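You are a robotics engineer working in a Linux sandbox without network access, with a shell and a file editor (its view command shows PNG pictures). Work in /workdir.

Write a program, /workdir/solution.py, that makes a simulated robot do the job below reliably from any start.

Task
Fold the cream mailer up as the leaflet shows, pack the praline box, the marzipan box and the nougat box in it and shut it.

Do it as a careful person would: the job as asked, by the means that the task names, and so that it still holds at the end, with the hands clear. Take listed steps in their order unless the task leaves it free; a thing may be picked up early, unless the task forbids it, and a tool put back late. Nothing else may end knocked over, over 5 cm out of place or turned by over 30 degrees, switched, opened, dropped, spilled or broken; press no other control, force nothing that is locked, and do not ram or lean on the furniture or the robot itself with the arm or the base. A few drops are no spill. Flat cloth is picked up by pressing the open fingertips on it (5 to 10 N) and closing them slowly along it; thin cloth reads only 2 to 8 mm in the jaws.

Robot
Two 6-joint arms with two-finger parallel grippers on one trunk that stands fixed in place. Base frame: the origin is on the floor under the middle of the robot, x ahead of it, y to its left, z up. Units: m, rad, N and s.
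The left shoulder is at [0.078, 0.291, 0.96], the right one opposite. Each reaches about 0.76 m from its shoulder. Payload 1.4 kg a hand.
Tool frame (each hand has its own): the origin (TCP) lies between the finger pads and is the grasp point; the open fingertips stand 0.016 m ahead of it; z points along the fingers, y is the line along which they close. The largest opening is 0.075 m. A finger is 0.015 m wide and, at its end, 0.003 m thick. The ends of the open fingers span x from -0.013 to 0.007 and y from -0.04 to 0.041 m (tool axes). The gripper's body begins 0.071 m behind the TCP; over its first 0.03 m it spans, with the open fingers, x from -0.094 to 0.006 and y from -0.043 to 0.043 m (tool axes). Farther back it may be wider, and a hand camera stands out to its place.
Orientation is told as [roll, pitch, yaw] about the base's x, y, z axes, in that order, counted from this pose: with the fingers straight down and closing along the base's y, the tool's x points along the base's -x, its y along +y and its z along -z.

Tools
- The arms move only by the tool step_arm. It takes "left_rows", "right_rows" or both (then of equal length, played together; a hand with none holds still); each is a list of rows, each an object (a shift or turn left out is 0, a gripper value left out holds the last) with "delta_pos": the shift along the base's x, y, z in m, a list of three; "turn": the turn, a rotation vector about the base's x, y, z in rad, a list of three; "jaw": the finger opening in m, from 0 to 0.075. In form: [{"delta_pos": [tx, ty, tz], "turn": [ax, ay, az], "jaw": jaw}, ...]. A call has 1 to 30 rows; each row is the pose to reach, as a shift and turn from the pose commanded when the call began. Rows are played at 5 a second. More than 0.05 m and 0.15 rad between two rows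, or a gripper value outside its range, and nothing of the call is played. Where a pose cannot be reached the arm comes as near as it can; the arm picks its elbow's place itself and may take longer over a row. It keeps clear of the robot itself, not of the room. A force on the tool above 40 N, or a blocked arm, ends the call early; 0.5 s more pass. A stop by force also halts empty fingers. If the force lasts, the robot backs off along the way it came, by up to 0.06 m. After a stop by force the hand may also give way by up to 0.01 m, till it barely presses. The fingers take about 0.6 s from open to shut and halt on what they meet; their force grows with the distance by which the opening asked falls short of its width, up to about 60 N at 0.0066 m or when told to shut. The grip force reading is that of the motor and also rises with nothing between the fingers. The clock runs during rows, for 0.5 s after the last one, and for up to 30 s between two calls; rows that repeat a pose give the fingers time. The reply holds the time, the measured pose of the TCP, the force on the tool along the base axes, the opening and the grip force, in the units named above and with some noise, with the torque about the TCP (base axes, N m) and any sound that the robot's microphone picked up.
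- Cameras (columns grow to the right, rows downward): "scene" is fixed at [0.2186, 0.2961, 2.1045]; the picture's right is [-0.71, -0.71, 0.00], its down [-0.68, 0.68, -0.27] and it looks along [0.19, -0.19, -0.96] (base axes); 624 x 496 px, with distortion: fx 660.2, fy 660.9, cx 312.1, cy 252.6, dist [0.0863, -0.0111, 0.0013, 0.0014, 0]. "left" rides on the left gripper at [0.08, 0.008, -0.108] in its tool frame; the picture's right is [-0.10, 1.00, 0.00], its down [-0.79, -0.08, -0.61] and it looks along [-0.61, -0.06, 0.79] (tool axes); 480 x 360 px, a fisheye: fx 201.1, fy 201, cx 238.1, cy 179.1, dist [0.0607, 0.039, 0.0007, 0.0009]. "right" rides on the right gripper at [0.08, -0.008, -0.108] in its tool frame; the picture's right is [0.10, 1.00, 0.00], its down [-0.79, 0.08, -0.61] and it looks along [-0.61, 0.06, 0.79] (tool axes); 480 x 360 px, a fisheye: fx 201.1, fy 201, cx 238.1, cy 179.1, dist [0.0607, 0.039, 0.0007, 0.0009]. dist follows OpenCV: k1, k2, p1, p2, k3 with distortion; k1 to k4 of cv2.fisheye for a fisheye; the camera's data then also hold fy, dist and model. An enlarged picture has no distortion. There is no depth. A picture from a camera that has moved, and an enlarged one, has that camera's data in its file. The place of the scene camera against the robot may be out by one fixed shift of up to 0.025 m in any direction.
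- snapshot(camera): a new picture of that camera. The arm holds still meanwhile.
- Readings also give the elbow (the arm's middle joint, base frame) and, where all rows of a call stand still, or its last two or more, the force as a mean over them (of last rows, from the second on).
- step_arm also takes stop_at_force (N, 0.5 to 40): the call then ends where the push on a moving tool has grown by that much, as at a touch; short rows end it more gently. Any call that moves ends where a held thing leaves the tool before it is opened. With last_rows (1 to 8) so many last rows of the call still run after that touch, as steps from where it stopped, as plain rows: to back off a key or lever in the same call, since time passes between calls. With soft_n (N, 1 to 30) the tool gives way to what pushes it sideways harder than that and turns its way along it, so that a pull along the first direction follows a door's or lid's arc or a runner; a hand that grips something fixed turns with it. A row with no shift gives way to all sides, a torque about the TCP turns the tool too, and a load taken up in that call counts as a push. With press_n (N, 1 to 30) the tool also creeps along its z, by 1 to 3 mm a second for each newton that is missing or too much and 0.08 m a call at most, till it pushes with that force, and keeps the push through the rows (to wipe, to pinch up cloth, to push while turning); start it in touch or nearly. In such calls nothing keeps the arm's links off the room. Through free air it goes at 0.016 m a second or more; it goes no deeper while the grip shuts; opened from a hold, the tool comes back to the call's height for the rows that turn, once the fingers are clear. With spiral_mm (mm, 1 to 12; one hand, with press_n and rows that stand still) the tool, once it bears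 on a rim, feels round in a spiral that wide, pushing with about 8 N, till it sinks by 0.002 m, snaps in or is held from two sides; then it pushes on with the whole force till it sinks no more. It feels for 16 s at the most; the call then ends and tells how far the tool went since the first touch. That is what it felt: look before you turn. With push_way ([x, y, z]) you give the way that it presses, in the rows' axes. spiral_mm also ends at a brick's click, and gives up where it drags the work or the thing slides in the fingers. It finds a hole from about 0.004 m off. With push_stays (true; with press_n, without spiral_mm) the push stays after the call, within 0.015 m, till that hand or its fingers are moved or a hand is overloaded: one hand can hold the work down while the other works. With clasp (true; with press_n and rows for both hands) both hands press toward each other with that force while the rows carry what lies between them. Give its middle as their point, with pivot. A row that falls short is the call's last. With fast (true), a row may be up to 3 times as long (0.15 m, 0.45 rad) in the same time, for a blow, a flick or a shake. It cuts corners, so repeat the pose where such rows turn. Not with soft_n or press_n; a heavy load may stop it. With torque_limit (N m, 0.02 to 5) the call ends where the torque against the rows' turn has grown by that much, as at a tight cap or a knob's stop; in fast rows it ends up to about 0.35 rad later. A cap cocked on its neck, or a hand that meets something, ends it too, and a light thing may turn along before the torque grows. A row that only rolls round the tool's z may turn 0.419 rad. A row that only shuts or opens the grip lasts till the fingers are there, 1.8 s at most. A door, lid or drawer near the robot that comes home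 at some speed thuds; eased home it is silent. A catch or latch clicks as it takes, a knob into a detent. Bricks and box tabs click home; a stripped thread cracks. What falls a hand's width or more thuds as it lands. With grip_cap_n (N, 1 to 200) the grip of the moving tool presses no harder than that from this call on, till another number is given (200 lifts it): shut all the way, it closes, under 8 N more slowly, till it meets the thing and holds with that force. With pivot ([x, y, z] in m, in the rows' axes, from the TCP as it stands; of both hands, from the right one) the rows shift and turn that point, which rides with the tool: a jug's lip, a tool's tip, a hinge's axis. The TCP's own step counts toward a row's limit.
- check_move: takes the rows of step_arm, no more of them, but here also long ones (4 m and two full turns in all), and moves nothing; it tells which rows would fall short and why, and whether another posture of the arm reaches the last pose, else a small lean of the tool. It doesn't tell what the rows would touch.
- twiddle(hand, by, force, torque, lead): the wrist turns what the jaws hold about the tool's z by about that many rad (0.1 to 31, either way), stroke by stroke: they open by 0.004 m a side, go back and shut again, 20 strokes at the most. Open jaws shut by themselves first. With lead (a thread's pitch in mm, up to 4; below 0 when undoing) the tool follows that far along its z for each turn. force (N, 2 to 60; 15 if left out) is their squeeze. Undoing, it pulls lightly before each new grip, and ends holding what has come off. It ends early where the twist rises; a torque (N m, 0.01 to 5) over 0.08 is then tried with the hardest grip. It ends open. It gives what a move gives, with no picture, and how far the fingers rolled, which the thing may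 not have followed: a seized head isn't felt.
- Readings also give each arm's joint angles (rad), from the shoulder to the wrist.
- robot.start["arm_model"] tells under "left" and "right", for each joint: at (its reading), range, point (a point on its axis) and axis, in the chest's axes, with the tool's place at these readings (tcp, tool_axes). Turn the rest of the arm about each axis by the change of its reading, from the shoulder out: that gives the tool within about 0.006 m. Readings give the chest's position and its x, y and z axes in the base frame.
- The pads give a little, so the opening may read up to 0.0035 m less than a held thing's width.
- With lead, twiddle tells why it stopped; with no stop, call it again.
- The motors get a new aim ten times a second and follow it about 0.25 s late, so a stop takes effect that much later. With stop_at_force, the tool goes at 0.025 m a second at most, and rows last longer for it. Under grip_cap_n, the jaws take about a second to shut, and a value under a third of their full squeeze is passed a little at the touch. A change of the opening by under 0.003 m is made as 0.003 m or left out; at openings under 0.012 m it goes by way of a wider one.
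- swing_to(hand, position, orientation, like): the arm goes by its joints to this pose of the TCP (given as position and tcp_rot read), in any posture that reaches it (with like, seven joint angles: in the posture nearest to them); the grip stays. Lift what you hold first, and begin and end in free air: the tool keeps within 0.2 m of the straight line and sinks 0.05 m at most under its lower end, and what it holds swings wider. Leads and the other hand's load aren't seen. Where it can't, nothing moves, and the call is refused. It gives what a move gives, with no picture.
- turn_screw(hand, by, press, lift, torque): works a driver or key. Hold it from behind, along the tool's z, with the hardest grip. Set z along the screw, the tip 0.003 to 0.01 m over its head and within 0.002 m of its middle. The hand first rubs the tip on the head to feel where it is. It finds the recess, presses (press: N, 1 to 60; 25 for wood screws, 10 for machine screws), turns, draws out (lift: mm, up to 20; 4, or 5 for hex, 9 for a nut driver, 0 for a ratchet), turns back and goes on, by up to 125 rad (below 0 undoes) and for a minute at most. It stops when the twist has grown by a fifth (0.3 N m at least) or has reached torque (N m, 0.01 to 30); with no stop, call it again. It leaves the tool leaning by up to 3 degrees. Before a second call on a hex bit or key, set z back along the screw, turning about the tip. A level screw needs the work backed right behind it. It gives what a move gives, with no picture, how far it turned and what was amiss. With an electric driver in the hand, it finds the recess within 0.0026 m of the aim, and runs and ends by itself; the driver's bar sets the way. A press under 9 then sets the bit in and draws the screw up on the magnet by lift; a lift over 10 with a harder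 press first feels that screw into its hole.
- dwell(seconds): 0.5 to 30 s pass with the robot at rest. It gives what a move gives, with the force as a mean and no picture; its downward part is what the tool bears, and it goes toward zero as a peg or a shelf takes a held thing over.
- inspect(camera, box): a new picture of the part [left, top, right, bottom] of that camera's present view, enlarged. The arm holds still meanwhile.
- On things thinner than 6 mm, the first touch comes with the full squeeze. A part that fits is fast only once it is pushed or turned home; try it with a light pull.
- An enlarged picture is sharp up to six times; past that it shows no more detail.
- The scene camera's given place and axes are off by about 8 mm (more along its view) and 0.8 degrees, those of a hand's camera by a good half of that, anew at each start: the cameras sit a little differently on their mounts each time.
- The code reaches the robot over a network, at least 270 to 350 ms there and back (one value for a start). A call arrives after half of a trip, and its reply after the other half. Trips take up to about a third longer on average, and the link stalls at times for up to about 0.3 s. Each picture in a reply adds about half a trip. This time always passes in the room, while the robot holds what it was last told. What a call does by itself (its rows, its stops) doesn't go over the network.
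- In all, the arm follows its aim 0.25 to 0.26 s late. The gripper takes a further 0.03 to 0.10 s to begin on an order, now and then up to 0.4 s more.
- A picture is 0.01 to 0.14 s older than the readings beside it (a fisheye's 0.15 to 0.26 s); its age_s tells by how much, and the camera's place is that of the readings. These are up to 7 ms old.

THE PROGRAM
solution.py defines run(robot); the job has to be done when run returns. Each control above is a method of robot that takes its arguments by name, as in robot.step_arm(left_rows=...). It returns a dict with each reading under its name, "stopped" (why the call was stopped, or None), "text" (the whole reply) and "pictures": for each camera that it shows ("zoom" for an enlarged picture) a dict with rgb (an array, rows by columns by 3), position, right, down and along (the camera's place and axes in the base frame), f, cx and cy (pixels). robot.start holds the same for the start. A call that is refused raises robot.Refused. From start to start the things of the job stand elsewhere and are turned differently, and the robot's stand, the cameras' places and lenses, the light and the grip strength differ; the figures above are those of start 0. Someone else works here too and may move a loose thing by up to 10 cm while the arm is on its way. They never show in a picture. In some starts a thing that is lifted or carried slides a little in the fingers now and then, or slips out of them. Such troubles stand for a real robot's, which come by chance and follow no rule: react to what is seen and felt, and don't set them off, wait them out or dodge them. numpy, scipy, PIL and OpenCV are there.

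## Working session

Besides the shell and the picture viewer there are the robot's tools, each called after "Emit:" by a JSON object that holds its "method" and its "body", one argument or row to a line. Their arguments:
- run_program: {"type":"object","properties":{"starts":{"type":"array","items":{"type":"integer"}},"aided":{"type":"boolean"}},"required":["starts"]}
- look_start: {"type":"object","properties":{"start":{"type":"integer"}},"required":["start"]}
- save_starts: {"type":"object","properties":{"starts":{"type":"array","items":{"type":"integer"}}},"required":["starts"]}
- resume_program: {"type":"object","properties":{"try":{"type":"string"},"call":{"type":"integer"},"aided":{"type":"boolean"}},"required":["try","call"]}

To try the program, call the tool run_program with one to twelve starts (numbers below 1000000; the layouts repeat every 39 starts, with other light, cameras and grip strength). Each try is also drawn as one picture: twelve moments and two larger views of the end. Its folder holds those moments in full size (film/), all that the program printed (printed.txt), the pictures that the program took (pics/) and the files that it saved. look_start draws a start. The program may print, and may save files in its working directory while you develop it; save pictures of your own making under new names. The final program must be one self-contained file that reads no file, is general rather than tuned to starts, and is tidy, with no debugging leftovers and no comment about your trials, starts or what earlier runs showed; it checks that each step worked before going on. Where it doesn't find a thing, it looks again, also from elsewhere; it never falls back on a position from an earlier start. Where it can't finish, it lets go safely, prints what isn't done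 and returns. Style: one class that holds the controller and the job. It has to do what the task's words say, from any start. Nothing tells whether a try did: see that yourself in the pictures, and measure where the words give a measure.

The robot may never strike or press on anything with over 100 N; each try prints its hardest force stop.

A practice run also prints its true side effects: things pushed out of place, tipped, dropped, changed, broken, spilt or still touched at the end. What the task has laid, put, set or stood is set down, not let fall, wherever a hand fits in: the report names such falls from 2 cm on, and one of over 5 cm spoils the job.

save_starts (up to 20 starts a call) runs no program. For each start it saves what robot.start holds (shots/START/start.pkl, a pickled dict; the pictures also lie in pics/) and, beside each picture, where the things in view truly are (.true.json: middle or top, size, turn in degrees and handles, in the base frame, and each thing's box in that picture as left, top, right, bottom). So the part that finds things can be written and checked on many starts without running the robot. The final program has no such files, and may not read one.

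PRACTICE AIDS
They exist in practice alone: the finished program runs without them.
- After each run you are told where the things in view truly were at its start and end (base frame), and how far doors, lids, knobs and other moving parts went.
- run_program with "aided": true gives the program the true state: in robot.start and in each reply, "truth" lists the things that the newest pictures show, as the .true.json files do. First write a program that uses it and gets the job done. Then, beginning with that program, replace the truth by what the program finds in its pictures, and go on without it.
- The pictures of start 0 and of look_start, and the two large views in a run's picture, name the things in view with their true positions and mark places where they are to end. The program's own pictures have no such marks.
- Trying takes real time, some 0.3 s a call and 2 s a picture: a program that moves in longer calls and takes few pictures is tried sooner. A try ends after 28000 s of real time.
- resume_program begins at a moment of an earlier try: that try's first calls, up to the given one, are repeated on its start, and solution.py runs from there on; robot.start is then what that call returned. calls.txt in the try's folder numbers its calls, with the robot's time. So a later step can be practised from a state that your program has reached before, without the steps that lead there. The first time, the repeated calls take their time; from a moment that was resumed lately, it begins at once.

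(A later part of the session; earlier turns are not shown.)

```bash
cd /workdir; sed -n '1120,1600p' dev/job.py
```

```text
    def survey(self):
        """Find the blank, learn each arm's errors from pictures of it, and find what stands round it."""
        for hand in HANDS:
            self.anchor(hand)
        self.travel({hand: [self.lookout(0.3, -0.4 * SIGN[hand], 0)] for hand in HANDS})
        for hand in HANDS:
            self.calibrate(hand)
        self.take_bearings(self.snap("left"))
        views = []
        for spot in ((0.31, 0.3, -4), (0.4, 0.17, 35)):
            self.travel({"left": [self.lookout(*spot)]})
            views.append(self.snap("left"))
        self.table_edge = self.find_table_edge(views)
        leaflet = self.find_leaflet(views[-1])
        if leaflet:
            self.blocks["leaflet"] = leaflet
        self.park("left")
        for name in TREATS:
            if name not in self.blocks:
                self.find_treat(name)
        frame = turn(UP * self.blocks["marzipan box"][1])
        spots = np.array([self.blocks[name][0] for name in TREATS]) @ frame
        self.blocks["board"] = (frame @ np.r_[(spots.min(0) + spots.max(0))[:2] / 2, TABLE + BOARD / 2], self.blocks["marzipan box"][1],
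                                np.r_[np.ptp(spots, axis=0)[:2] / 2 + (0.043, 0.07), BOARD / 2])

    @staticmethod
    def lookout(x, y, lean):
        return dict(point=np.array([x, y, TABLE + 0.25]), axes=turn(np.radians([0, -lean, 0])) @ DOWNWARD, jaw=0.075, swing=True)

    def overview(self):
        """Roughly where the flat blank lies, by the scene camera or else by the left hand's."""
        found = []
        for spot in [None] + LOOKOUTS:
            if spot:
                self.travel({"left": [self.lookout(*spot)], "right": [self.lookout(0.3, -0.4, 0)]})
            found += [self.search_blank(self.snap(camera)) for camera in (("scene", "left") if spot else ("scene",))]
            score, place = max(found, key=lambda result: result[0])
            print('blank', round(score, 2), g(place * [1000, 1000, 57.3]), end=' ')
            if score > 0.3 - 0.03 * len(found):
                return place
        raise Setback("the mailer is nowhere to be seen")

    def calibrate(self, hand):
        """Picture the flat blank from several postures of the arm, until it has lain still meanwhile and the pictures fit."""
        for _ in range(4):
            self.state[PLACE] = before = self.overview()
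            views = []
            for way in SURVEY_WAYS:
                if self.get_to(hand, self.vantage(hand, self.world(np.array([0, 50, 0])) - (0.02, 0.04 * SIGN[hand], 0), *way)):
                    views.append(self.snap(hand))
            self.park(hand)
            views.insert(0, self.snap(hand))
            if self.apart(before, self.overview()) < 0.02:
                print(hand, len(views), 'seat', round(self.seat_camera(hand, views), 2), end=' ')
                self.loosen(50, 20)
                for _ in range(2):
                    views = [view for view in views if not self.take_bearings(view)]
                print()
                if len(views) < 3:
                    return
        raise Setback(f"the {hand} hand's pictures do not fit the blank")

    def take_bearings(self, view):
        """Refine the estimate on a picture of the flat blank, however far off the arm's errors still put it."""
        view["place"], view["axes"] = self.camera_pose(view, self.state)
        (score, place), before, start = self.search_blank(view, self.state[PLACE]), (self.state.copy(), self.cov.copy()), self.state.copy()
        if score > 0.1:
            start[PLACE] = place
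        fit = self.track([view], (16, 10, 6, 4, 2.5, 2), start)
        print(f'{score:.2f}/{fit:.2f}', end=' ')
        if fit < 0.5:
            self.state, self.cov = before
        return fit >= 0.5

    @staticmethod
    def apart(first, second):
        """How far two places of the mailer put its parts from each other."""
        return np.linalg.norm(np.r_[first[:2] - second[:2], 0.12 * wrapped(first[2] - second[2])])

    def locate(self, views, thorough=False, least=0.3):
        """Find the mailer's place and creases in these pictures, whether or not the last step came off. Gives the fit."""
        expected, found = (self.state.copy(), self.cov.copy()), []
        free = self.free()
        change = (self.state[FOLD] - self.seen) * free
        doubt = np.maximum(np.abs(change) / 2.5, np.radians(np.where(free, 5, 2.5)) * (np.abs(self.state[FOLD]) > 0.1))
        doubt = np.sqrt(np.maximum(doubt ** 2 - np.diag(self.cov)[FOLD], 0)) * [name not in self.latched for name in NAMES]
        chained = np.abs(change[PARENTS]).max() > 0.45
        for shift, yaw, share in ((6, 3, 1.0), (36, 10, 0.8)):
            for undone in (0, 0.5, 1) if chained else (0,):
                self.state, self.cov = expected[0].copy(), expected[1].copy()
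                self.state[FOLD] -= undone * change
                self.loosen(shift, yaw, np.degrees(doubt))
                fit = self.track(views, start=self.search(views))
                found.append((share * self.support(views, self.state).sum() - 8 * (undone > 0), fit, self.state, self.cov))
            _, fit, self.state, self.cov = max(found, key=lambda result: result[0])
            if fit > 0.55:
                break
        if fit < least:
            self.state, self.cov = expected
            return fit
        if thorough:
            self.sweep(views)
        for top, inner in [(side + " top", side + " inner") for side in HANDS if side + " top" not in self.latched]:
            curl = self.fold(top) + self.fold(inner)
            self.set_folds({top: 0.4 * curl, inner: 0.6 * curl})
        self.seen = self.state[FOLD].copy()
        self.rests.update({name: self.fold(name) for name, led in zip(NAMES, self.led()) if not led})
        rots, shifts = self.scene({})
        for hand, (name, _) in self.held.items():
            (place, axes), k = self.true_pose(hand, self.last[hand]["q"]), NAMES.index(name)
            self.held[hand] = name, ((place + axes @ TIP - shifts[k]) @ rots[k], rots[k].T @ axes)
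        return fit

    def led(self):
        """Which creases lie between the floor and a pinched panel."""
        return CARRIES[:, [NAMES.index(name) for name, _ in self.held.values()]].any(1)

    def free(self):
        return np.array([name not in self.latched for name in NAMES]) & ~self.led()

    def glance(self, hand):
        """Check on the mailer from where the hand is."""
        expected = self.state[PLACE].copy()
        if self.locate([self.snap(hand)]) < 0.2 or self.apart(expected, self.state[PLACE]) > 0.025:
            raise Setback("the mailer is not where it was")

    def look(self):
        """Stand off with the free hands and see how the mailer is, from elsewhere if need be."""
        free = sorted(set(HANDS) - set(self.held), key=lambda hand: self.pose(hand)[0][2])
        for first, least in enumerate((0.5, 0.45, 0.4)):
            for hand in free:
                self.park(hand, first)
            if self.locate([self.snap(hand) for hand in free], True, least) >= least:
                return
            self.loosen(20, 8, [10 * (name not in self.latched and abs(self.fold(name)) > 6) for name in NAMES])
        raise Setback("the mailer cannot be made out")

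    def spot_treat(self, view, name):
        """Note where this picture shows a treat's box, if it does."""
        score, centre, yaw = self.search_treat(view, name, TABLE + 0.022)
        old = self.blocks.get(name)
        moved = old is not None and np.linalg.norm((centre - old[0])[:2]) > 0.02
        height = TABLE + TREATS[name][2] + BOARD * (not moved) if moved or old is None else old[0][2]
        clear, centre, yaw = self.fit_treat([view], name, np.r_[centre[:2], height], yaw)
        print(f'{name[:3]} {score:.2f}/{clear:.2f}', end=' ')
        if score > 0.45 and clear > 0.3:
            self.blocks[name] = (centre, yaw, np.array(TREATS[name]))
            return True
        return False

    def find_treat(self, name):
        """Look for a treat's box where it was seen last, then all over the table; the other loose ones are noted too."""
        spots = [self.blocks[name][0][:2]] if name in self.blocks else []
        for x, y in spots + SEARCH_SPOTS:
            if self.get_to("right", self.vantage("right", np.array([x, y, TABLE]), 0.23, 12, 0)):
                view = self.snap("right")
                seen = [other for other in reversed(TREATS) if other not in self.packed and self.spot_treat(view, other)]
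                if name in seen:
                    return
        raise Setback(f"the {name} is nowhere to be seen")

    # ---- ways of handling the card ----

    def course(self, *stops, step=8):
        """Crease angles in small steps from the present ones through the stops."""
        path = [{name: self.fold(name) for stop in stops for name in stop}]
        for stop in stops:
            start = path[-1]
            count = 1 + int(max(abs(angle - start[name]) for name, angle in stop.items()) / step)
            path += [{name: angle + (stop.get(name, angle) - angle) * (i + 1) / count for name, angle in start.items()}
                     for i in range(count)]
        return path

    def at_rest(self, path):
        """Where the creases spring back to after this course."""
        rests = {name: self.rests[name] for name in path[0]}
        for folds in path:
            for name, angle in folds.items():
                way = np.sign(angle - rests[name])
                if abs(angle - rests[name]) > ELASTIC:
                    rests[name] = way * max(way * rests[name], min(way * KEPT * (angle - way * ELASTIC), way * angle - ELASTIC))
        return rests

    def effort(self, name, aim, folds, rests, press):
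        """The force and torque at a pinch that hold the creases bent and press the floor on the table."""
        (rots, shifts), point, rows, wanted = aim["scene"], aim["point"], [], []
        for k in np.flatnonzero(CARRIES[1:, NAMES.index(name)]) + 1:
            hinge, axis = rots[k] @ HINGES[k] + shifts[k], rots[k] @ AXES[k]
            rows.append(np.r_[np.cross(axis, point - hinge), axis] / 0.01)
            bent = folds.get(NAMES[k], self.fold(NAMES[k])) - rests.get(NAMES[k], self.rests[NAMES[k]])
            wanted.append(SPRING[k] * np.radians(np.clip(bent, -YIELD, YIELD)) / 0.01)
        on_floor = np.block([[rots[0].T, np.zeros((3, 3))], [np.cross(rots[0].T, point - shifts[0]), rots[0].T]])
        spread = np.array([2, 2, 2, 0.25, 0.5, 0.15])
        rows = np.r_[rows, on_floor / spread[:, None], np.eye(6)[3:] / 0.4]
        return np.linalg.lstsq(rows, np.r_[wanted, 0, 0, -press / spread[2], np.zeros(6)])[0]

    @staticmethod
    def grasp(spot, into, side):
        """A pinch on the flat blank: the fingertips' spot and the tool's axes."""
        across = side * np.cross(UP, into)
        return np.array(spot), np.c_[across, np.cross(into, across), into]

    def pinches(self, name):
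        """Ways to pinch a panel."""
        if name == "lid":
            for s, angle, v, side in product((1, -1), (0, 6, 12, 24, 36), (0.161, 0.169, 0.177), (1, -1)):
                yield self.grasp((s * 0.068, v, 0), (-s * cosd(angle), -sind(angle), 0), side)
            return
        _, hinge, axis, outline = PANELS[name]
        outline, mask = np.array(outline) / 1000, MASKS[NAMES.index(name)]
        centre, out = (outline.min(0) + outline.max(0)) / 2, np.array([-axis[1], axis[0]])
        for angle in np.arange(-105, 106, 7.5):
            into = -turn(UP * np.radians(angle)) @ np.r_[out, 0]
            across = np.cross(UP, into)
            for share in (0, -0.14, 0.14, -0.28, 0.28):
                line = centre + across[:2] * share * np.ptp(outline @ across[:2]) - np.outer(np.arange(120) / 1000, into[:2])
                spot = line[np.argmin(covered(mask, line))] + 0.021 * into[:2]
                if covered(mask, spot + 0.008 * BALL[:, :2]).all() and (spot - np.array(hinge) / 1000) @ out > 0.018:
                    yield from (self.grasp(np.r_[spot, 0], into, side) for side in (1, -1))

    @staticmethod
    def on_panel(name, grasp, scene, jaw=0.0, back=0.0, **more):
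        """An aim that rides with a panel, `back` behind the grasp along the fingers."""
        (spot, grip), rot, shift = grasp, scene[0][NAMES.index(name)], scene[1][NAMES.index(name)]
        return dict(point=rot @ (spot - back * grip[:, 2]) + shift, axes=rot @ grip, at=TIP, jaw=jaw, scene=scene,
                    touch=dict.fromkeys([name] + [side + " wing" for side in HANDS if name == "lid"], 72), **more)

    def find_hold(self, hand, bodies, scenes, spots, force):
        """The aim for pressing the card down with the shut fingers, clear of the other arm's way."""
        other, best = cKDTree(np.concatenate(bodies + [self.obstacle(OTHER[hand]).data])), (-np.inf, None)
        for spot in spots:
            touch = {name: 14 for name, mask in zip(NAMES, MASKS) if covered(mask, np.array(spot) / 1000 + 0.02 * BALL[:, :2]).any()}
            touch["table"] = 14
            point = self.world(np.r_[spot, 4.0])
            away = (point - self.chain[hand]["points"][0])[:2]
            for way in HOLD_WAYS:
                cost = np.linalg.norm(np.subtract(spot, spots[0])) / 8 + max(0, np.hypot(*way[1:]) - 12) / 2.5
                axes = self.basis() @ self.attitude(*way)
                if 12 - cost <= best[0] or np.linalg.norm(away - 0.2 * axes[:2, 2]) > 0.52:
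                    continue
                aim = dict(point=point, axes=axes, at=TIP, jaw=0.0, touch=touch, load=np.r_[-force * UP, 0, 0, 0])
                aims = [dict(aim, scene=scene) for scene in scenes[::-1]] + [dict(aim, point=point + h * UP, scene=scenes[0]) for h in (0.02, 0.05)]
                spares = self.rehearse(hand, aims, other, best[0] + cost)[0]
                if len(spares) == len(aims) and (spare := min(*spares, other.query(self.sent_body(hand, aim))[0].min() * 1000 - 22)) > 0:
                    best = max(best, (spare - cost, aim), key=lambda way: way[0])
        if best[1] is None:
            raise Setback(f"the {hand} hand finds no spot to hold the mailer down")
        return best[1]

    def press(self, hand, aim):
        self.go_to(hand, dict(aim, point=aim["point"] + 0.05 * UP, load=np.zeros(6)))
        self.move({hand: self.landing(aim)}, 15)

    @staticmethod
    def landing(aim):
        """Aims that set the fingertips down first and only then bear on them."""
        on = dict(aim, point=aim["point"] - 0.003 * UP, load=np.zeros(6))
        return [dict(on, point=aim["point"] + 0.01 * UP), dict(on, pace=4), dict(on, rows=2), dict(aim, rows=2), dict(aim, rows=2)]

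    def let_go(self, *hands):
        """Take pressing fingers off the card."""
        tips = {hand: place + axes @ TIP for hand in hands for place, axes in [self.pose(hand)]}
        self.move({hand: [dict(point=tip + 0.004 * UP), dict(point=tip + 0.05 * UP)] for hand, tip in tips.items()}, 15)

    def plan_grip(self, hand, name, start, scenes, bodies):
        """The roomiest pinch on this panel that the hand can keep through the scenes, clear of the other arm's way."""
        other, best = cKDTree(np.concatenate(bodies + [np.zeros((1, 3))])), (0.0, None)
        for grasp in self.pinches(name):
            spares, bodies = self.rehearse(hand, [self.on_panel(name, grasp, scene, 0.003) for scene in scenes], other)
            come = len(spares) == len(scenes) and self.bodies(hand, [self.on_panel(name, grasp, start, OPEN, back) for back in (0, 0.022, self.clear_of(name))])
            if come:
                best = max(best, (min(come[0], *spares) + 300 * min(0.065, other.query(bodies[0])[0].min()), grasp), key=lambda way: way[0])
        if best[1] is None:
            raise Setback(f"the {hand} hand cannot take the {name}")
        return best[1]

    @staticmethod
    def clear_of(name):
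        """How far behind a pinch the fingers are clear of the card."""
        return 0.085 if name == "lid" else 0.045

    def pinch(self, hand, name, grasp):
        self.go_to(hand, self.on_panel(name, grasp, self.scene({}), OPEN, self.clear_of(name)))
        self.glance(hand)
        scene = self.scene({})
        self.steer(hand, [self.on_panel(name, grasp, scene, OPEN, back) for back in (self.clear_of(name), 0)], pace=12)
        self.held[hand] = name, grasp
        self.move({hand: [self.on_panel(name, grasp, scene, 0.008, rows=3, ease=True), self.on_panel(name, grasp, scene, rows=5)]}, trimmed=True)
        self.check_pinch(hand)

    def gripping(self, hand):
        return self.reading[hand + "_width"] > 0.001

    def check_pinch(self, hand):
        if not self.gripping(hand):
            raise Setback(f"the {hand} hand does not have the {self.held[hand][0]}")

    def holding(self, hand, scene, press=0.0, **more):
        return self.on_panel(*self.held[hand], scene, load=np.r_[-press * UP, 0, 0, 0], **more)

    def lead(self, hand, path, press=0.0, stay=0, heave=lambda folds: 0.0):
        """Lead the creases by the pinched panel along the course, as far as the hand reaches, and stay for so many seconds.

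        press is the force on the floor, heave gives a downward force that the creases take on top of their own."""
        (name, grasp), aims = self.held[hand], []
        for count, folds in enumerate(path, 1):
            aim = self.on_panel(name, grasp, self.scene(folds), folds=folds)
            aims.append(dict(aim, load=self.effort(name, aim, folds, self.at_rest(path[:count]), press) - heave(folds) * np.r_[UP, 0, 0, 0]))
        aims[1:] = takewhile(lambda aim: self.joints_for(hand, aim["point"] - aim["axes"] @ TIP, aim["axes"], self.last[hand]["q"])[1], aims[1:])
        self.move({hand: aims + [dict(aims[-1], rows=2 + 5 * stay)]}, 10)
        self.rests.update(self.at_rest(path[:len(aims)]))
        self.check_pinch(hand)

    def sprung(self):
        """Where the creases that a hand holds would rest without it."""
        return {name: self.rests[name] for name, led in zip(NAMES, self.led()) if led}

    def relax(self, hand):
        self.lead(hand, self.course(self.sprung()))

    def tow(self, hand, goal):
        """Draw the mailer over the table by the pinched panel."""
        places = self.route(goal)
        aims = [self.on_panel(*self.held[hand], self.scene({}, place), load=self.last[hand]["load"]) for place in places]
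        self.move({hand: aims + [dict(aims[-1], rows=2)]}, 15)
        self.state[PLACE] = places[-1]
        self.check_pinch(hand)

    def release(self, hand):
        (name, grasp), scene = self.held.pop(hand), self.scene({})
        self.move({hand: [self.on_panel(name, grasp, scene, OPEN, rows=4), self.on_panel(name, grasp, scene, OPEN, self.clear_of(name))]}, 12)

    # ---- moving the mailer ----

    def leeway(self, places):
        """For each place of the mailer, how far it keeps from the things round it, in mm."""
        card = self.edge_points(*self.scene({}, np.zeros(3)), UP, slice(None, None, 4))[0]
        points = (card[:, 0] + 1j * card[:, 1]) * np.exp(1j * places[:, 2:]) + places[:, :2] @ [[1], [1j]]
        spare = (np.minimum(points.real.mean(1) - 0.02, places[:, 0] + 0.03) - self.table_edge) * 1000
        for centre, yaw, half in self.blocks.values():
            near = (points - centre[:2] @ [1, 1j]) * np.exp(-1j * yaw)
            beside = np.maximum(np.abs(near.real) - half[0], np.abs(near.imag) - half[1])
            spare = np.minimum(spare, np.maximum(beside, card[:, 2] - centre[2] - half[2]).min(1) * 1000)
        return spare

    def suppose(self, places, plan):
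        """The first of these places at which the plan can be made, and that plan."""
        state, last = self.state.copy(), dict(self.last)
        for place in places:
            self.state[PLACE] = place
            try:
                return place, plan()
            except Setback:
                continue
            finally:
                self.state, self.last = state.copy(), dict(last)
        raise Setback("the hands find no place where they can work on the mailer")

    def places_near(self, x, y, yaw, inset=0.07):
        """Free places for the standing mailer, so far in from the table's edge; the nearest to this one first."""
        steps = np.array(list(product((0, -0.025, 0.025, -0.05), (0, 0.04, -0.04, 0.08, 0.12, 0.16, 0.2), (0, -10, 10, -20))))
        steps = steps[np.argsort(np.linalg.norm(steps / (0.025, 0.05, 9), axis=1), kind="stable")]
        places = (steps + (x, y, yaw)) * (1, 1, np.pi / 180)
        return places[(self.leeway(places) > 15) & (places[:, 0] > self.table_edge + inset)][:14]

    def flat_places(self):
        """Free places at which the right hand reaches the wing and can lead it over; the best first."""
        wanted = np.clip(self.table_edge + 0.07, 0.335, 0.365)
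        places = np.array([(x, y, np.radians(-107 - (x - 0.325) * 200)) for x in np.arange(0.315, 0.38, 0.01) for y in np.arange(0.16, 0.33, 0.02)])
        cost = np.hypot(2 * (places[:, 0] - wanted), places[:, 1] - 0.2) + 0.01 * np.maximum(25 - self.leeway(places), 0)
        return places[np.argsort(cost)[:8]]

    def arrange(self, plan, places, within=np.inf):
        """Make the plan. If it cannot be made here, or not so near to one of the places, bring the mailer to the first that allows it."""
        goal = None
        for moves in range(10):
            here, others = self.state[PLACE].copy(), list(places())
            stay = moves > 4 or min((self.apart(here, place) for place in others), default=0) < within
            if stay and goal is not None and self.apart(here, goal) < 0.02:
                with suppress(Setback):
                    return self.insist(self.suppose, [here], plan)[1]
                others = [place for place in others if self.apart(here, place) > 0.015]
            goal, made = self.suppose([here] + others if stay else others + [here], plan)
            if goal is here:
                return made
            self.bring(goal)
            self.look()
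        raise Setback("the mailer does not come to where the hands can work on it")

    def bring(self, goal):
        """Take the mailer toward this place: by a wall or wing if one can be pinched, else by pressing on it."""
        scenes = [self.scene({}, place) for place in self.route(goal)[::-4]]
        ways = list(product(["front"] * (self.fold("front") > 50) + [side + " wing" for side in HANDS if self.fold("back") > 20], HANDS))
        for name, hand in ways:
            try:
                grasp = self.plan_grip(hand, name, self.scene({}), scenes, [])
            except Setback:
                continue
            self.pinch(hand, name, grasp)
            self.tow(hand, goal)
            return self.release(hand)
        self.slide(self.route(goal))

    def route(self, goal):
        """Places in small steps from the blank's present one to the goal, round what is in the way."""
        start, best = self.state[PLACE].copy(), (np.inf, None)
        start[2] = goal[2] + wrapped(start[2] - goal[2])
        parts = np.linspace(0, 1, 13)[1:, None]
        for *shift, share in [(0, 0, 0.5)] + list(product(np.arange(-0.12, 0.121, 0.04), np.arange(-0.08, 0.161, 0.04), (0, 0.25, 0.5, 0.75, 1))):
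            via = np.r_[(start[:2] + goal[:2]) / 2 + shift, start[2] + share * (goal[2] - start[2])]
            places = np.r_[[start], start + parts * (via - start), via + parts * (goal - via)]
            length = np.cumsum(np.r_[0, np.linalg.norm(np.diff(places, axis=0) * (1, 1, 0.15), axis=1)])
            if length[-1] < best[0]:
                spare = self.leeway(places)
                cost = length[-1] + 0.02 * np.maximum(min(25, spare[0], spare[-1]) - 3 - spare, 0).max()
                steps = np.linspace(0, length[-1], 2 + int(length[-1] / 0.012))
                if cost < best[0]:
                    best = (cost, np.array([np.interp(steps, length, column) for column in places.T]).T)
        return best[1]

    def plan_slide(self, places):
        """Tracks for both hands' fingertips on the flat card, along as many of the places as they can follow."""
        spots = np.stack(np.meshgrid(np.arange(-0.2, 0.21, 0.02), np.arange(-0.1, 0.27, 0.02)), -1).reshape(-1, 2)
        raised = CARRIES[np.abs(self.state[FOLD]) > 0.15].any(0)
        flat = BLANK * (GAPS[raised].min(0, initial=255) > 60)
        spots = spots[covered(flat, spots[:, None] + 0.016 * BALL[:, :2]).all(1)] @ [1, 1j]
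        turns, middles = np.exp(1j * places[:, 2:]), places[:, :2] @ [[1], [1j]]
        tracks = spots * turns + middles
        travel = np.abs(tracks - tracks[0])
        tracks += (SLIP + 0.01 / (travel + 0.015)) * (tracks - tracks[0])
        under = (tracks - middles) / turns
        doubt = 0.01 + 0.15 * travel[..., None, None]
        astray = ~covered(flat, np.stack([under.real, under.imag], -1)[:, :, None] + doubt * BALL[:, :2]).all(-1)
        strain = {}
        for hand in HANDS:
            far = np.abs(tracks - self.chain[hand]["points"][0][:2] @ [1, 1j])
            strain[hand] = np.max([(far - 0.44) / 0.16, (0.32 - far) / 0.08, astray * 2.0,
                                   (max(0.28, self.table_edge + 0.02) + 0.03 - tracks.real) / 0.03], 0)
        apart = tracks[:, :, None] - tracks[:, None]
        worst = np.maximum(np.maximum(strain["left"][:, :, None], strain["right"][:, None]),
                           np.maximum((0.27 - np.abs(apart)) / 0.08, (0.22 - apart.imag) / 0.1))
        worst, scene = np.maximum.accumulate(worst), self.scene({})
        for count in range(np.sum(worst.min((1, 2)) < 1), 1, -1):
            for pair in np.argsort(worst[count - 1], axis=None)[:min(8, np.sum(worst[count - 1] < 1))]:
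                ways = {hand: [dict(point=point, axes=self.leant(hand, point), at=TIP, jaw=0.0, scene=scene, touch=dict.fromkeys(NAMES + ["table"], 30))
                               for track in tracks[:count, pick] for point in [np.array([track.real, track.imag, TABLE + 0.004])]]
                        for hand, pick in zip(HANDS, np.unravel_index(pair, worst.shape[1:]))}
                arms = [[self.bodies(hand, [ways[hand][k]]) for hand in HANDS] for k in (0, count // 2, -1)]
                if all(left and right and cKDTree(left[1][0]).query(right[1][0])[0].min() > 0.045 for left, right in arms):
                    return ways
        raise Setback("the hands cannot both reach the blank")

    def slide(self, places, force=8.0):
        """Press the blank with both hands and draw it along."""
        ways = self.plan_slide(places)
        for hand in sorted(HANDS, key=lambda hand: -self.obstacle(OTHER[hand]).query(ways[hand][0]["point"] + 0.1 * UP)[0]):
            self.go_to(hand, dict(ways[hand][0], point=ways[hand][0]["point"] + 0.04 * UP))
        self.move({hand: self.landing(dict(way[0], load=np.r_[-force * UP, 0, 0, 0])) for hand, way in ways.items()}, 15)
        for way in ways.values():
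            for aim, step in zip(way, np.gradient([aim["point"] for aim in way], axis=0)):
                aim["load"] = np.r_[force * (0.4 * unit(step + 1e-9) - UP), 0, 0, 0]
        self.move({hand: way + [dict(way[-1], rows=2), dict(way[-1], load=np.r_[-force * UP, 0, 0, 0], rows=2)]
                   for hand, way in ways.items()})
        self.let_go(*HANDS)
        goal = places[len(ways["left"]) - 1]
        self.loosen(500 * self.apart(places[0], goal) ** 0.5 / 12, 5)
        self.state[PLACE] = goal

    def leant(self, hand, point):
        """Fingers down, with the wrist leant toward the shoulder by as much as the distance asks."""
        way = point - self.chain[hand]["points"][0]
        lean = np.interp(np.hypot(*way[:2]), (0.4, 0.48, 0.62), (0, 8, 36))
        return turn(UP * np.arctan2(way[1], way[0])) @ turn(np.radians([0, -lean, 0])) @ DOWNWARD

    # ---- the back and front walls ----

    def by_flap(self, name, axes, far, height, jaw=28, force=(0, 0), aside=0.0, **more):
        """An aim for the outer fingertip, so far out from a flat flap's crease and so high."""
        out, _, middle = outer_edge(name)
        return self.aim(middle + far * out + height * UP + aside * np.cross(UP, out), axes, jaw,
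                        force[0] * out + force[1] * UP, at=(0, jaw / 2 * np.sign(axes[:, 1] @ out), 16),
```

```bash
cd /workdir; sed -n '1600,2010p' dev/job.py
```

```text
                        force[0] * out + force[1] * UP, at=(0, jaw / 2 * np.sign(axes[:, 1] @ out), 16),
                        scene=self.scene(more.get("folds", {})), touch={name: 70, "table": 12}, **more)

    def lift_by_edge(self, hand, name, axes, push):
        """Press one fingertip against a flat flap's cut edge and raise the flap by friction, in one stroke."""
        def at(angle, force=(0, 0), gap=0.0, rows=1):
            far = reach + gap
            return self.by_flap(name, axes, far * cosd(angle), far * sind(angle), force=force, rows=rows)

        reach = outer_edge(name)[1]
        self.move({hand: [self.by_flap(name, axes, reach + 7, 25), dict(at(0, (0, -3), 7), pace=5), at(0, (0, -3), 7, 2)]})
        aims = [at(0, (-push, -4), rows=rows) for rows in (5, 2)]
        for angle in np.linspace(4, LIFTED, 14):
            way, across = angle - 5, 1.5 + angle / 40
            aims.append(at(angle, (-push * cosd(way) - across * sind(way), across * cosd(way) - push * sind(way))))
        self.move({hand: aims + [aims[-1], at(LIFTED - 6, gap=3, rows=4)]})
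        self.peak(hand, name, {})
        self.set_folds(self.at_rest([{name: LIFTED - 6}]))
        self.move({hand: [self.by_flap(name, axes, reach + 8, 35)]}, 10)

    def push_over(self, name, axes, first, last, aside=0.0):
        """Aims that hook one finger under a slightly raised flap and carry its edge round the crease."""
        out, reach, _ = outer_edge(name)
        lean = np.degrees(np.arctan2(-axes[:, 2] @ out, -axes[2, 2]))

        def at(angle, gap, pushing):
            turned = min(angle + lean, 90)
            far, beside = reach - 13 * sind(turned), 13 * cosd(turned) + 1.5 * sind(turned)
            force = pushing * SPRING[NAMES.index(name)] * np.radians(min(angle - first + 5, YIELD)) / far * 1000
            return self.by_flap(name, axes, far * cosd(angle) + beside * sind(angle) + gap, 1.5 + far * sind(angle) - beside * cosd(angle),
                                32, (-force * sind(angle), force * cosd(angle)), aside, pace=7, folds={name: angle})

        rest = self.at_rest([{name: last}])[name]
        come = [self.by_flap(name, axes, reach * cosd(first) + 8, reach * sind(first) + 15, 32, aside=aside, folds={name: first}), at(first, 9, 0)]
        work = [at(angle, -2 * cosd(min(angle + lean, 90)), 1) for angle in np.linspace(first, last, 2 + int((last - first) / 8))]
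        leave = [at(angle, 0, 0.5 * (angle > rest + 11)) for angle in np.linspace(last, rest, 2 + int((last - rest) / 12))[1:]]
        leave += [at(rest, 10, 0), self.by_flap(name, axes, reach * cosd(rest) + 12, reach + 20, 32, aside=aside, folds={name: rest})]
        return come, work, leave

    def bodies(self, hand, aims, other=None):
        """The least spare room along these aims and the arm's points, or None where one cannot be taken."""
        spares, bodies = self.rehearse(hand, aims, other)
        return (min(spares), bodies) if len(spares) == len(aims) else None

    def wing_axes(self, aims_for, leans):
        """The right tool's axes, as upright as may be, with which one pad faces the flat wing's outer edge."""
        best = (-np.inf, None, None)
        for lean_u, lean_v, heading in product((10, 14, 18), leans, (0, 10, -10)):
            cost = (lean_u - 10) / 1.5 + abs(lean_v + 14) / 6 + abs(heading) / 3
            if 12 - cost > best[0]:
                axes = self.attitude(heading, lean_u, lean_v)
                found = self.bodies("right", aims_for(axes))
                if found and found[0] - cost > best[0]:
                    best = (found[0] - cost, axes, found[1])
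        if best[1] is None:
            raise Setback("the right hand cannot get at the wing")
        return best[1:]

    def plan_wing(self):
        name = "right wing"
        lift, first = self.wing_axes(lambda axes: [self.by_flap(name, axes, outer_edge(name)[1] + 9, 2), self.by_flap(name, axes, 36, 42)], (-14, -19, -6))
        push, second = self.wing_axes(lambda axes: sum(self.push_over(name, axes, 20, WING_UP), [])[::2], (-14, -20, -26, -32, -38, -6))
        hold = self.find_hold("left", first + second, [self.scene({name: 0}), self.scene({name: WING_UP})], [(-50, 181), (-35, 181), (-65, 181)], 18)
        self.set_folds({name: 50})
        self.plan_back()
        return lift, push, hold

    def raise_wing(self):
        """Lift the right wing by its edge and push it up, so that there is something to take the blank by."""
        name, (lift, push, hold) = "right wing", self.arrange(self.plan_wing, self.flat_places, 0.014)
        print('wing',-100*lift[:,2],-100*push[:,2],'hold',self.local(hold['point']),np.degrees(np.arccos(-hold['axes'][2,2])))
        self.press("left", hold)
        for force in [*np.roll((8, 9, 10, 6, 7), self.tries["raising the wing"] - 1)[:4], None]:
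            self.go_to("right", self.by_flap(name, lift, outer_edge(name)[1] + 7, 25))
            self.glance("right")
            if self.fold(name) > 13:
                break
            if force is None:
                raise Setback("the wing slips off the fingertip")
            self.lift_by_edge("right", name, lift, force)
        come, work, leave = self.push_over(name, push, self.fold(name), WING_UP)
        self.steer("right", come)
        self.move({"right": work + [dict(work[-1], rows=3)]}, trimmed=True)
        self.peak("right", name, {name: WING_UP})
        self.move({"right": leave})
        self.let_go("left")

    def plan_back(self):
        """The pinch on the right wing that leads the back wall farthest over, its course, and the left hand's hold."""
        name, ears = "right wing", [side + " back ear" for side in HANDS]
        stops = [{"back": back, "lid": lid, name: wing} | dict.fromkeys(ears, min(ear, self.fold(ears[0]), 0))
                 for back, lid, wing, ear in BACK_COURSE if back > self.fold("back") + 15]
        path = self.course(*stops, step=7)
        scenes, found = [self.scene(folds) for folds in path], []
        for grasp in self.pinches(name):
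            aims = [self.on_panel(name, grasp, scenes[0], OPEN, back) for back in (0, 0.022, 0.045)]
            spares, bodies = self.rehearse("right", aims + [self.on_panel(name, grasp, scene, 0.003) for scene in scenes])
            if len(spares) > 3 and path[len(spares) - 4]["back"] > 152:
                found.append((len(spares) - 3, min(spares[:-1]) + np.mean(spares), grasp, bodies))
        if not found:
            raise Setback("the right hand cannot lead the back wall over")
        count, _, grasp, bodies = max(found, key=lambda way: way[:2])
        return grasp, path[:count], self.find_hold("left", bodies, scenes[:count:3] + [scenes[count - 1]], FLOOR_SPOTS, 12)

    def raise_back(self):
        """Lead the back wall far over by the wing, with the lid kept up, so that it springs back to upright."""
        grasp, path, hold = self.arrange(self.plan_back, self.flat_places)
        print('back', path[-1]['back'], grasp[0] * 1000, grasp[1][:, 2], self.local(hold['point']))
        self.press("left", hold)
        self.pinch("right", "right wing", grasp)
        self.lead("right", path, 5, 1, lambda folds: np.interp(folds["back"], (126, 136), (0, 12)))
        self.peak("right", "", path[-1])
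        if self.pose("right")[0][2] - self.true_pose("right", self.last["right"]["q"])[0][2] > 0.005:
            self.lead("right", self.course({"back": self.fold("back")}), 5, 1, lambda folds: 18)
        self.reading = self.robot.dwell(seconds=28)
        self.peak("right", "", path[-1])
        self.relax("right")
        self.set_folds({side + " back ear": self.rests[side + " back ear"] for side in HANDS})
        self.let_go("left")
        self.park("left")
        if self.fold("front") < 20:
            return self.crease_front()
        self.release("right")

    def plan_crease(self, grasp):
        """Aims that swing the floor up by the wing about the front wall's crease, and the left hand's hold on that wall."""
        angles = np.linspace(0, 75, 11)
        aims = [self.on_panel("right wing", grasp, self.scene({"front": a}, tip=("front", a)), 0.003) for a in angles]
        bodies = self.rehearse("right", aims)[1]
        if len(bodies) < 10:
            raise Setback("the floor cannot be swung up")
        aims = aims[:len(bodies)]
        spots = [(u, v) for u in (-40, -65, -15) for v in (-72, -82)]
        return aims, angles[len(aims) - 1], self.find_hold("left", bodies, [aim["scene"] for aim in aims[::3] + aims[4:]], spots, 16)

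    def crease_front(self):
        """Hold the front wall down and swing the floor up by the wing, so that the wall stays a little raised."""
        def plan(start):
            tipped = [self.scene({"front": a}, tip=("front", a)) for a in (0, 35, 68)]
            grasp = self.held["right"][1] if self.held else self.plan_grip("right", "right wing", start, tipped, [])
            self.last["right"] = dict(q=self.joints_at("right", self.on_panel("right wing", grasp, tipped[0])), jaw=0.003)
            self.plan_crease(grasp)
            self.set_folds({"front": 31})
            self.plan_push()
            return grasp

        def plan_from_here():
            start = self.scene({})
            return self.suppose(self.places_near(0.42, 0.2, -92, 0.095), lambda: plan(start))

        place, grasp = plan_from_here() if self.held else self.arrange(plan_from_here, lambda: self.places_near(0.42, 0.2, -92, 0.095))
        if not self.held:
            self.pinch("right", "right wing", grasp)
        self.tow("right", place)
        self.look()
        aims, peak, hold = self.insist(self.plan_crease, self.held["right"][1])
        print('crease', place * [1000, 1000, 57.3], peak, self.local(hold['point']),-100*hold['axes'][:,2]@self.basis())
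        self.press("left", hold)
        aims = [dict(aim, jaw=0.0, load=np.r_[aim["scene"][0][0][:, 2] * 3 * i / 10, 0, 0, 0]) for i, aim in enumerate(aims)]
        self.move({"right": aims + [dict(aims[-1], rows=10)]}, 12)
        self.peak("right", "front", {"front": peak})
        self.set_folds(self.at_rest([{"front": peak}]))
        self.move({"right": [dict(aim, load=np.zeros(6)) for aim in aims[:3:-1]]}, 15)
        self.move({"right": [dict(aims[0], load=np.zeros(6))],
                   "left": [dict(point=hold["point"] + step) for step in ((0, 0, 0.005), (-0.02, 0, 0.07))]}, 15)
        self.release("right")

    def plan_push(self):
        """The left hand's pinch on the front wall, the angle to which it pushes the wall up for that, and the right hand's hold."""
        found = []
        for slant, angle in product((-12, 0, 8, 16, 24), (62, 69, 76)):
            grasp = self.grasp((-0.03, -0.098, 0), (sind(slant), cosd(slant), 0), 1)
            aims = sum(self.push_aims(grasp, angle), [])[::2]
            clear = self.bodies("left", aims)
            if clear and (last := self.farthest("left", "front", grasp, angle)) > 108:
                found.append((clear[0] + (slant - angle) / 4 + min(last, 118) / 2, grasp, angle, aims, clear[1]))
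        for _, grasp, angle, aims, bodies in sorted(found, key=lambda way: -way[0])[:4]:
            with suppress(Setback):
                bodies += [self.sent_body("left", aim) for aim in aims[-2:]]
                hold = self.find_hold("right", bodies, [aims[0]["scene"], aims[-1]["scene"]], list(product((52, 64), (-12, -22, -4))), 20)
                return grasp, angle, dict(hold, load=hold["load"] + np.r_[self.basis() @ (0, -2.5, 0), 0, 0, 0])
        raise Setback("the hands find no way to push the front wall over")

    def push_aims(self, grasp, angle):
        axes = self.basis().T @ self.on_panel("front", grasp, self.scene({"front": angle}))["axes"]
        return self.push_over("front", axes, self.fold("front"), angle, 1000 * grasp[0][0])[:2]

    def farthest(self, hand, name, grasp, first):
        """The angle up to which the hand can lead a panel by this pinch."""
        return first + 6 * len(self.rehearse(hand, (self.on_panel(name, grasp, self.scene({name: angle}), 0.003) for angle in range(first + 6, 150, 6)))[0])

    def push_front(self):
        """Push the front wall up between the fingers, pinch it and lead it over, so that it stays up."""
        grasp, angle, hold = self.arrange(self.plan_push, lambda: self.places_near(0.42, 0.2, -92))
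        print('front',grasp[1][:,2],angle,self.farthest("left", "front", grasp, angle),'hold',self.local(hold['point']),-100*hold['axes'][:,2]@self.basis())
        self.press("right", hold)
        self.go_to("left", self.push_aims(grasp, angle)[0][0])
        self.glance("left")
        come, work = self.push_aims(grasp, angle)
        self.steer("left", come)
        self.move({"left": work}, trimmed=True)
        self.peak("left", "front", work[-1]["folds"])
        self.held["left"], scene = ("front", grasp), self.scene({})
        self.rests.update(self.at_rest([work[-1]["folds"]]))
        self.move({"left": [self.on_panel("front", grasp, scene, jaw, load=work[-1]["load"], rows=5, ease=jaw > 0) for jaw in (0.008, 0.0)]}, trimmed=True)
        self.check_pinch("left")
        self.lead("left", self.course({"front": angle}), 5)
        self.let_go("right")
        self.park("right")
        self.lead("left", self.course({"front": self.farthest("left", "front", grasp, angle)}), 5, 2)
        self.peak("left", "front", {})
        self.relax("left")
        self.release("left")

    # ---- the ears and the sides ----

    def thread(self, hand, station, keys, ways):
        """The tool's axes by angle, clear of everything and changing little; station gives the aims for an angle and axes."""
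        costs, axes = np.array([way[0] for way in ways]), np.array([way[1] for way in ways])
        apart = np.arccos(np.clip((np.einsum("aij,bij->ab", axes, axes) - 1) / 2, -1, 1))
        apart = np.where(apart < 0.62, 5 * apart + 8 * apart ** 2, np.inf)
        tolls, near, other = np.full((len(keys), len(ways)), np.inf), np.ones(len(ways), bool), self.obstacle(OTHER[hand])
        for toll, key in zip(tolls, keys):
            for k in np.flatnonzero(near):
                aims = station(key, axes[k])
                if clear := self.bodies(hand, aims, other):
                    toll[k] = costs[k] + (ROOMY - clear[0]) ** 2 / ROOMY + aims[0]["cost"]
            near = (apart[toll < np.inf] < np.inf).any(0)

        @cache
        def blocked(i, first, second):
            turning = Slerp(keys[i:i + 2], Rotation.from_matrix(axes[[first, second]]))
            return not self.bodies(hand, [station(angle, turning(angle).as_matrix())[0] for angle in np.linspace(*keys[i:i + 2], 7)[1:-1]], other)

        links = np.array([apart] * (len(keys) - 1))
        for _ in range(300):
            total, before = tolls[0], []
            for link, toll in zip(links, tolls[1:]):
                sums = total[:, None] + link
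                total, before = sums.min(0) + toll, [sums.argmin(0)] + before
            if total.min() == np.inf:
                break
            picks = [total.argmin()]
            for best in before:
                picks.insert(0, best[picks[0]])
            faults = [link for link in zip(range(len(links)), picks, picks[1:]) if blocked(*link)]
            if not faults:
                return Slerp(keys, Rotation.from_matrix(axes[picks]))
            links[tuple(np.transpose(faults))] = np.inf
        raise Setback(f"the {hand} hand finds no way round")

    def touching(self, name, spot, axes, scene, gap=0.0, force=0.0, back=0.0, **more):
        """An aim that sets the shut fingertips against this spot of a panel's outer face; it costs if their flanks touch first."""
        rot, shift, axes = scene[0][NAMES.index(name)], scene[1][NAMES.index(name)], self.basis() @ axes
        depth = (HAND - TIP) @ axes.T @ rot[:, 2]
        tip, flank = depth[HAND[:, 2] > 0.015].max(), depth[HAND[:, 2] > 0.004].max()
        return dict(point=rot @ np.r_[np.array(spot) / 1000, -HALF_CARD - gap / 1000 - tip] + shift - back * axes[:, 2], axes=axes, at=TIP,
                    jaw=0.0, load=np.r_[force * rot[:, 2], 0, 0, 0], scene=scene, cost=2000 * (flank - tip),
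                    touch={part: 24 for part in NAMES if name in (part, PANELS[part][0])}, **more)

    def swayed(self, name, angle):
        """The creases' angles while a flap is pushed round: a back wall that nothing holds goes along with its ear."""
        if "back ear" not in name or "back" in self.latched:
            return {name: angle}
        back = self.fold("back")
        return {name: angle, "back": back + (np.interp(angle, (70, 130), (90, min(back, 77))) - back) * min(1, abs(angle - self.fold(name)) / 20)}

    def plan_swing(self, hand, name, last):
        """The tool's axes, by the flap's angle, for pushing it round its crease with the shut fingertips."""
        first, spot = self.fold(name), self.push_spot(hand, name)
        scene = cache(lambda angle, back=None: self.scene(self.swayed(name, angle) | ({"back": back} if back else {})))
        ways = [(np.hypot(lean_u, lean_v) / 30, self.attitude(heading, SIGN[hand] * lean_u, lean_v))
                for heading in range(-120, 121, 30) for lean_u in (0, 15, 28, 40, 52, 66) for lean_v in (-54, -38, -24, -12, 0, 12)]

        def station(angle, axes):
            if angle == first:
                return [dict(self.touching(*spot, axes, scene(angle), 19, back=back), touch={}) for back in (0, 0.02, 0.045)]
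            aim = self.touching(*spot, axes, scene(angle))
            return [aim] + [dict(aim, scene=scene(angle, back)) for back in (SWAY,) if "back" in self.swayed(name, angle) and name != "back" and angle < 75]

        return self.thread(hand, station, np.linspace(first, last, 2 + int((last - first) / 24)), ways)

    def push_spot(self, hand, name):
        """The panel, and the spot on it, by which this hand pushes a crease round. The back wall goes along with a flat wing."""
        panel = hand + " wing" if name == "back" and self.fold(hand + " wing") < 25 else name
        u, v = PUSH_SPOTS[panel.removeprefix(hand + " ")]
        return panel, np.array([SIGN[hand] * u, v])

    def swing_aims(self, hand, name, turning, last):
        first, spot, rest = self.fold(name), self.push_spot(hand, name), self.at_rest([{name: last}])[name]
        lever = (spot[1] - PANELS[name][1]) @ outer_edge(name)[0][:2] / 1000
        push = SPRING[NAMES.index(name)] * np.radians(TUCK_YIELD if name == "tuck" else YIELD) / lever
        hold = self.holding(OTHER[hand], self.scene({}), 6)

        def at(angle, gap=0.0, share=0.0, back=0.0, sway=last):
            axes, folds = turning(np.clip(angle, *turning.times[[0, -1]])).as_matrix(), self.swayed(name, sway) | {name: angle}
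            aim = self.touching(*spot, axes, self.scene(folds), gap, share * push, back, folds=folds, pace=9)
            force, outward = aim["load"][:3], aim["scene"][0][NAMES.index(name)] @ outer_edge(name)[0]
            return dict(aim, firm=outward if share and name != "tuck" else None, partner=dict(hold, load=hold["load"] - np.r_[force, np.cross(aim["point"] - hold["point"], force)]))

        work = [at(angle, 0, min(1, (angle - first) / YIELD), sway=angle) for angle in np.linspace(first, last, 2 + int((last - first) / 11))]
        leave = [at(last + (rest - last) * part, 0, 1 - part) for part in np.linspace(0.2, 1, 5)] + [at(rest, 8), at(rest, 8, back=0.05)]
        return [at(first, 19, back=0.045, sway=first), at(first, 19, sway=first)], work, leave

    def swing_flap(self, hand, name, last):
        turning = self.insist(self.plan_swing, hand, name, last)
        print('swing',name,*[g(-100*r[:,2]) for r in turning(turning.times).as_matrix()])
        self.go_to(hand, self.swing_aims(hand, name, turning, last)[0][0])
        self.glance(hand)
        come, work, leave = self.swing_aims(hand, name, turning, last)
        self.steer(hand, come)
        self.steer(hand, work, chunk=2 if name == "tuck" else 4, trimmed=True)
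        self.peak(hand, name, work[-1]['folds'])
        self.move({hand: leave, OTHER[hand]: [aim["partner"] for aim in leave]})
        self.check_pinch(OTHER[hand])

    def roll_aims(self, side, along, lean_v, under):
        """Aims that get under a flat side's end, roll it up over the ears with one finger and clamp it with both.

        A side that has sprung open is taken between the fingers from the first."""
        s, names = SIGN[side], [side + part for part in SIDE]
        ears = {side + " front ear": 90, side + " back ear": 90}
        touch = dict.fromkeys(names + list(ears), 70) | {"floor": 9, "table": 9}

        def axes(lean):
            return turn(np.radians([0, s * lean, 0])) @ self.attitude(0, 0, lean_v)

        tipped = self.scene(ears, tip=(OTHER[side] + " outer", TIPPED))
        come = [self.aim((s * u, along, under + up), axes(55), 0, scene=tipped, touch=touch, pace=10) for u, up in ((250, 22), (232, 2), (199, 0))]
        work, stations, first = [], np.array(SIDE_ROLL), np.array([self.fold(name) for name in names])
        curled, (outer, _, inner) = first[1:].sum() > 80, map(NAMES.index, names)
        for part in np.linspace(0, 8, 33):
            angles = np.maximum([np.interp(part, range(9), column) for column in stations.T[:3]], np.minimum(first, stations[-1, :3]))
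            behind, folds = (90 - angles[0]) * curled, dict(zip(names, angles))
            far, lean = (np.interp(angles.sum() + behind, stations[:, :3].sum(1), column) for column in stations.T[3:])
            rots, shifts = scene = self.scene(folds | ears)
            tip, lean = rots[inner] @ (s * (0.1581 + far / 1000), along / 1000, -0.003) + shifts[inner], lean * (1 + 0.7 * curled)
            jaw = (1000 * (tip - shifts[outer]) @ rots[outer][:, 2] + (3 if curled else 9.7)) / cosd(lean)
            jaw = jaw if part >= 4 or curled else np.interp(part, (1, 4), (0, 60))
            push = np.interp(part, (2, 3), (0.8, 1.8)) * rots[outer if behind else inner][:, 2] @ self.basis()
            work.append(self.aim(self.local(tip), axes(lean + behind), jaw, push, at=(0, -s * np.sign(axes(0)[0, 1]) * jaw / 2, 16),
                                 scene=scene, touch=touch, folds=folds, pace=7))
        if first.sum() > 45:
            start = dict(work[0], load=np.zeros(6))
            away = np.zeros(3) if curled else -unit(work[0]["load"][:3])
            come = [dict(start, point=start["point"] + gap * away - back * start["axes"][:, 2], jaw=min(0.075, start["jaw"] + 0.018 * curled))
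                    for gap, back in ((0.018, 0.045), (0.018, 0), (0.004, 0))]
        shut = dict(zip(names, (90, 71, 109)))
        more = dict(scene=self.scene(shut | ears), touch=touch, folds=shut)
        clamp = [self.aim((s * 85, along, 13), axes(0), 0, rows=6, ease=True, **more),
                 self.aim((s * 85, along, 11), axes(0), 0, (0, 0, -6), rows=8, **more),
                 self.aim((s * 85, along, 6), axes(0), 0, (0, 0, -20), rows=8, **more),
                 self.aim((s * 82, along, 7), axes(0), 28, rows=7, ease=True, **more),
                 self.aim((s * 82, along - 25, 85), axes(0), 28, pace=14, **more)]
        return come, work, clamp

    def plan_roll(self, hand, other=None):
        best = (-np.inf, None, None)
        for along, lean_v, under in product((-5, -15, 5), (-15, -8, -22, -29), (20, 28, 36)):
            cost = abs(lean_v + 15) / 7 + abs(along + 10) / 8 + (under - 20) / 3
            if ROOMY - cost > best[0]:
                come, work, clamp = self.roll_aims(hand, along, lean_v, under)
                found = self.bodies(hand, come + work[::4] + clamp[-2:], other)
                if found and found[0] - cost > best[0]:
                    best = (found[0] - cost, (along, lean_v, under), found[1])
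        if best[1] is None:
            raise Setback(f"the {hand} hand cannot roll its side up")
        return best[1:]

    def roll_side(self, hand):
        """See that the back wall is upright, tip the mailer to get under the side, and roll that up over the ears."""
        other, self.clicks = OTHER[hand], 0
        if "back" not in self.latched and self.fold("back") < 86:
            self.swing_flap(hand, "back", PAST_UPRIGHT)
            self.set_folds({"back": 86, hand + " wing": max(6, self.fold(hand + " wing"))})
            self.look()
        way = self.insist(self.plan_roll, hand, self.obstacle(other))[0]
        come, work, clamp = self.roll_aims(hand, *way)
        print('roll',way)
        self.steer(other, [self.holding(other, come[0]["scene"], 8 * (sum(self.fold(hand + part) for part in SIDE) > 45), rows=5)], tries=1)
        self.go_to(hand, come[0])
        self.steer(hand, come[:2])
        self.move({hand: come[2:]}, trimmed=True)
        self.peak(hand, "", {})
        self.move({other: [self.holding(other, self.scene({}), 8, rows=5)], hand: [dict(work[0], rows=5)]})
        self.check_pinch(other)
        self.move({hand: work[1:]})
        self.peak(hand, "", work[-1]["folds"])
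        self.move({hand: clamp[:2]})
        self.peak(hand, "", {})
        self.move({hand: clamp[2:3] * 2}, cap=DRAG_GRIP)
        self.peak(hand, "", {})
        self.move({hand: clamp[3:]}, cap=DRAG_GRIP)

    def find_top(self, hand, u, v, scenes, bodies, inset=0.0):
        """The aim for both fingertips on the top of this hand's side wall, clear of the other arm's way."""
        s, other, best = SIGN[hand], cKDTree(np.concatenate(bodies + [self.obstacle(OTHER[hand]).data])), (-np.inf, None)
        for heading, lean_u, lean_v in product((90, -90, 60, -60, 0), (0, 10, 20, 30), (0, -10, -20)):
            spot = (s * (u - inset * abs(sind(heading)) * min(lean_u / 15, 1)), v, 67)
            aim = self.aim(spot, self.attitude(heading, s * lean_u, lean_v), 24 * (abs(heading) == 90 and lean_v == 0),
                           scene=scenes[0], touch={hand + part: 16 for part in SIDE + EARS + (" wing",)} | {"lid": 8})
            found = self.bodies(hand, [dict(aim, scene=scene) for scene in scenes] + [dict(aim, point=aim["point"] + 0.04 * UP)], other)
            if found and found[0] + 4 * abs(sind(heading)) - np.hypot(lean_u, lean_v) / 4 > best[0]:
                best = (found[0] + 4 * abs(sind(heading)) - np.hypot(lean_u, lean_v) / 4, aim)
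        if best[1] is None:
            raise Setback(f"the {hand} hand cannot press on its side wall")
        return best[1]

    def press_top(self, hand, aim, force):
        self.go_to(hand, dict(aim, point=aim["point"] + 0.04 * UP))
        self.steer(hand, [dict(aim, point=aim["point"] + 0.009 * UP)])
```

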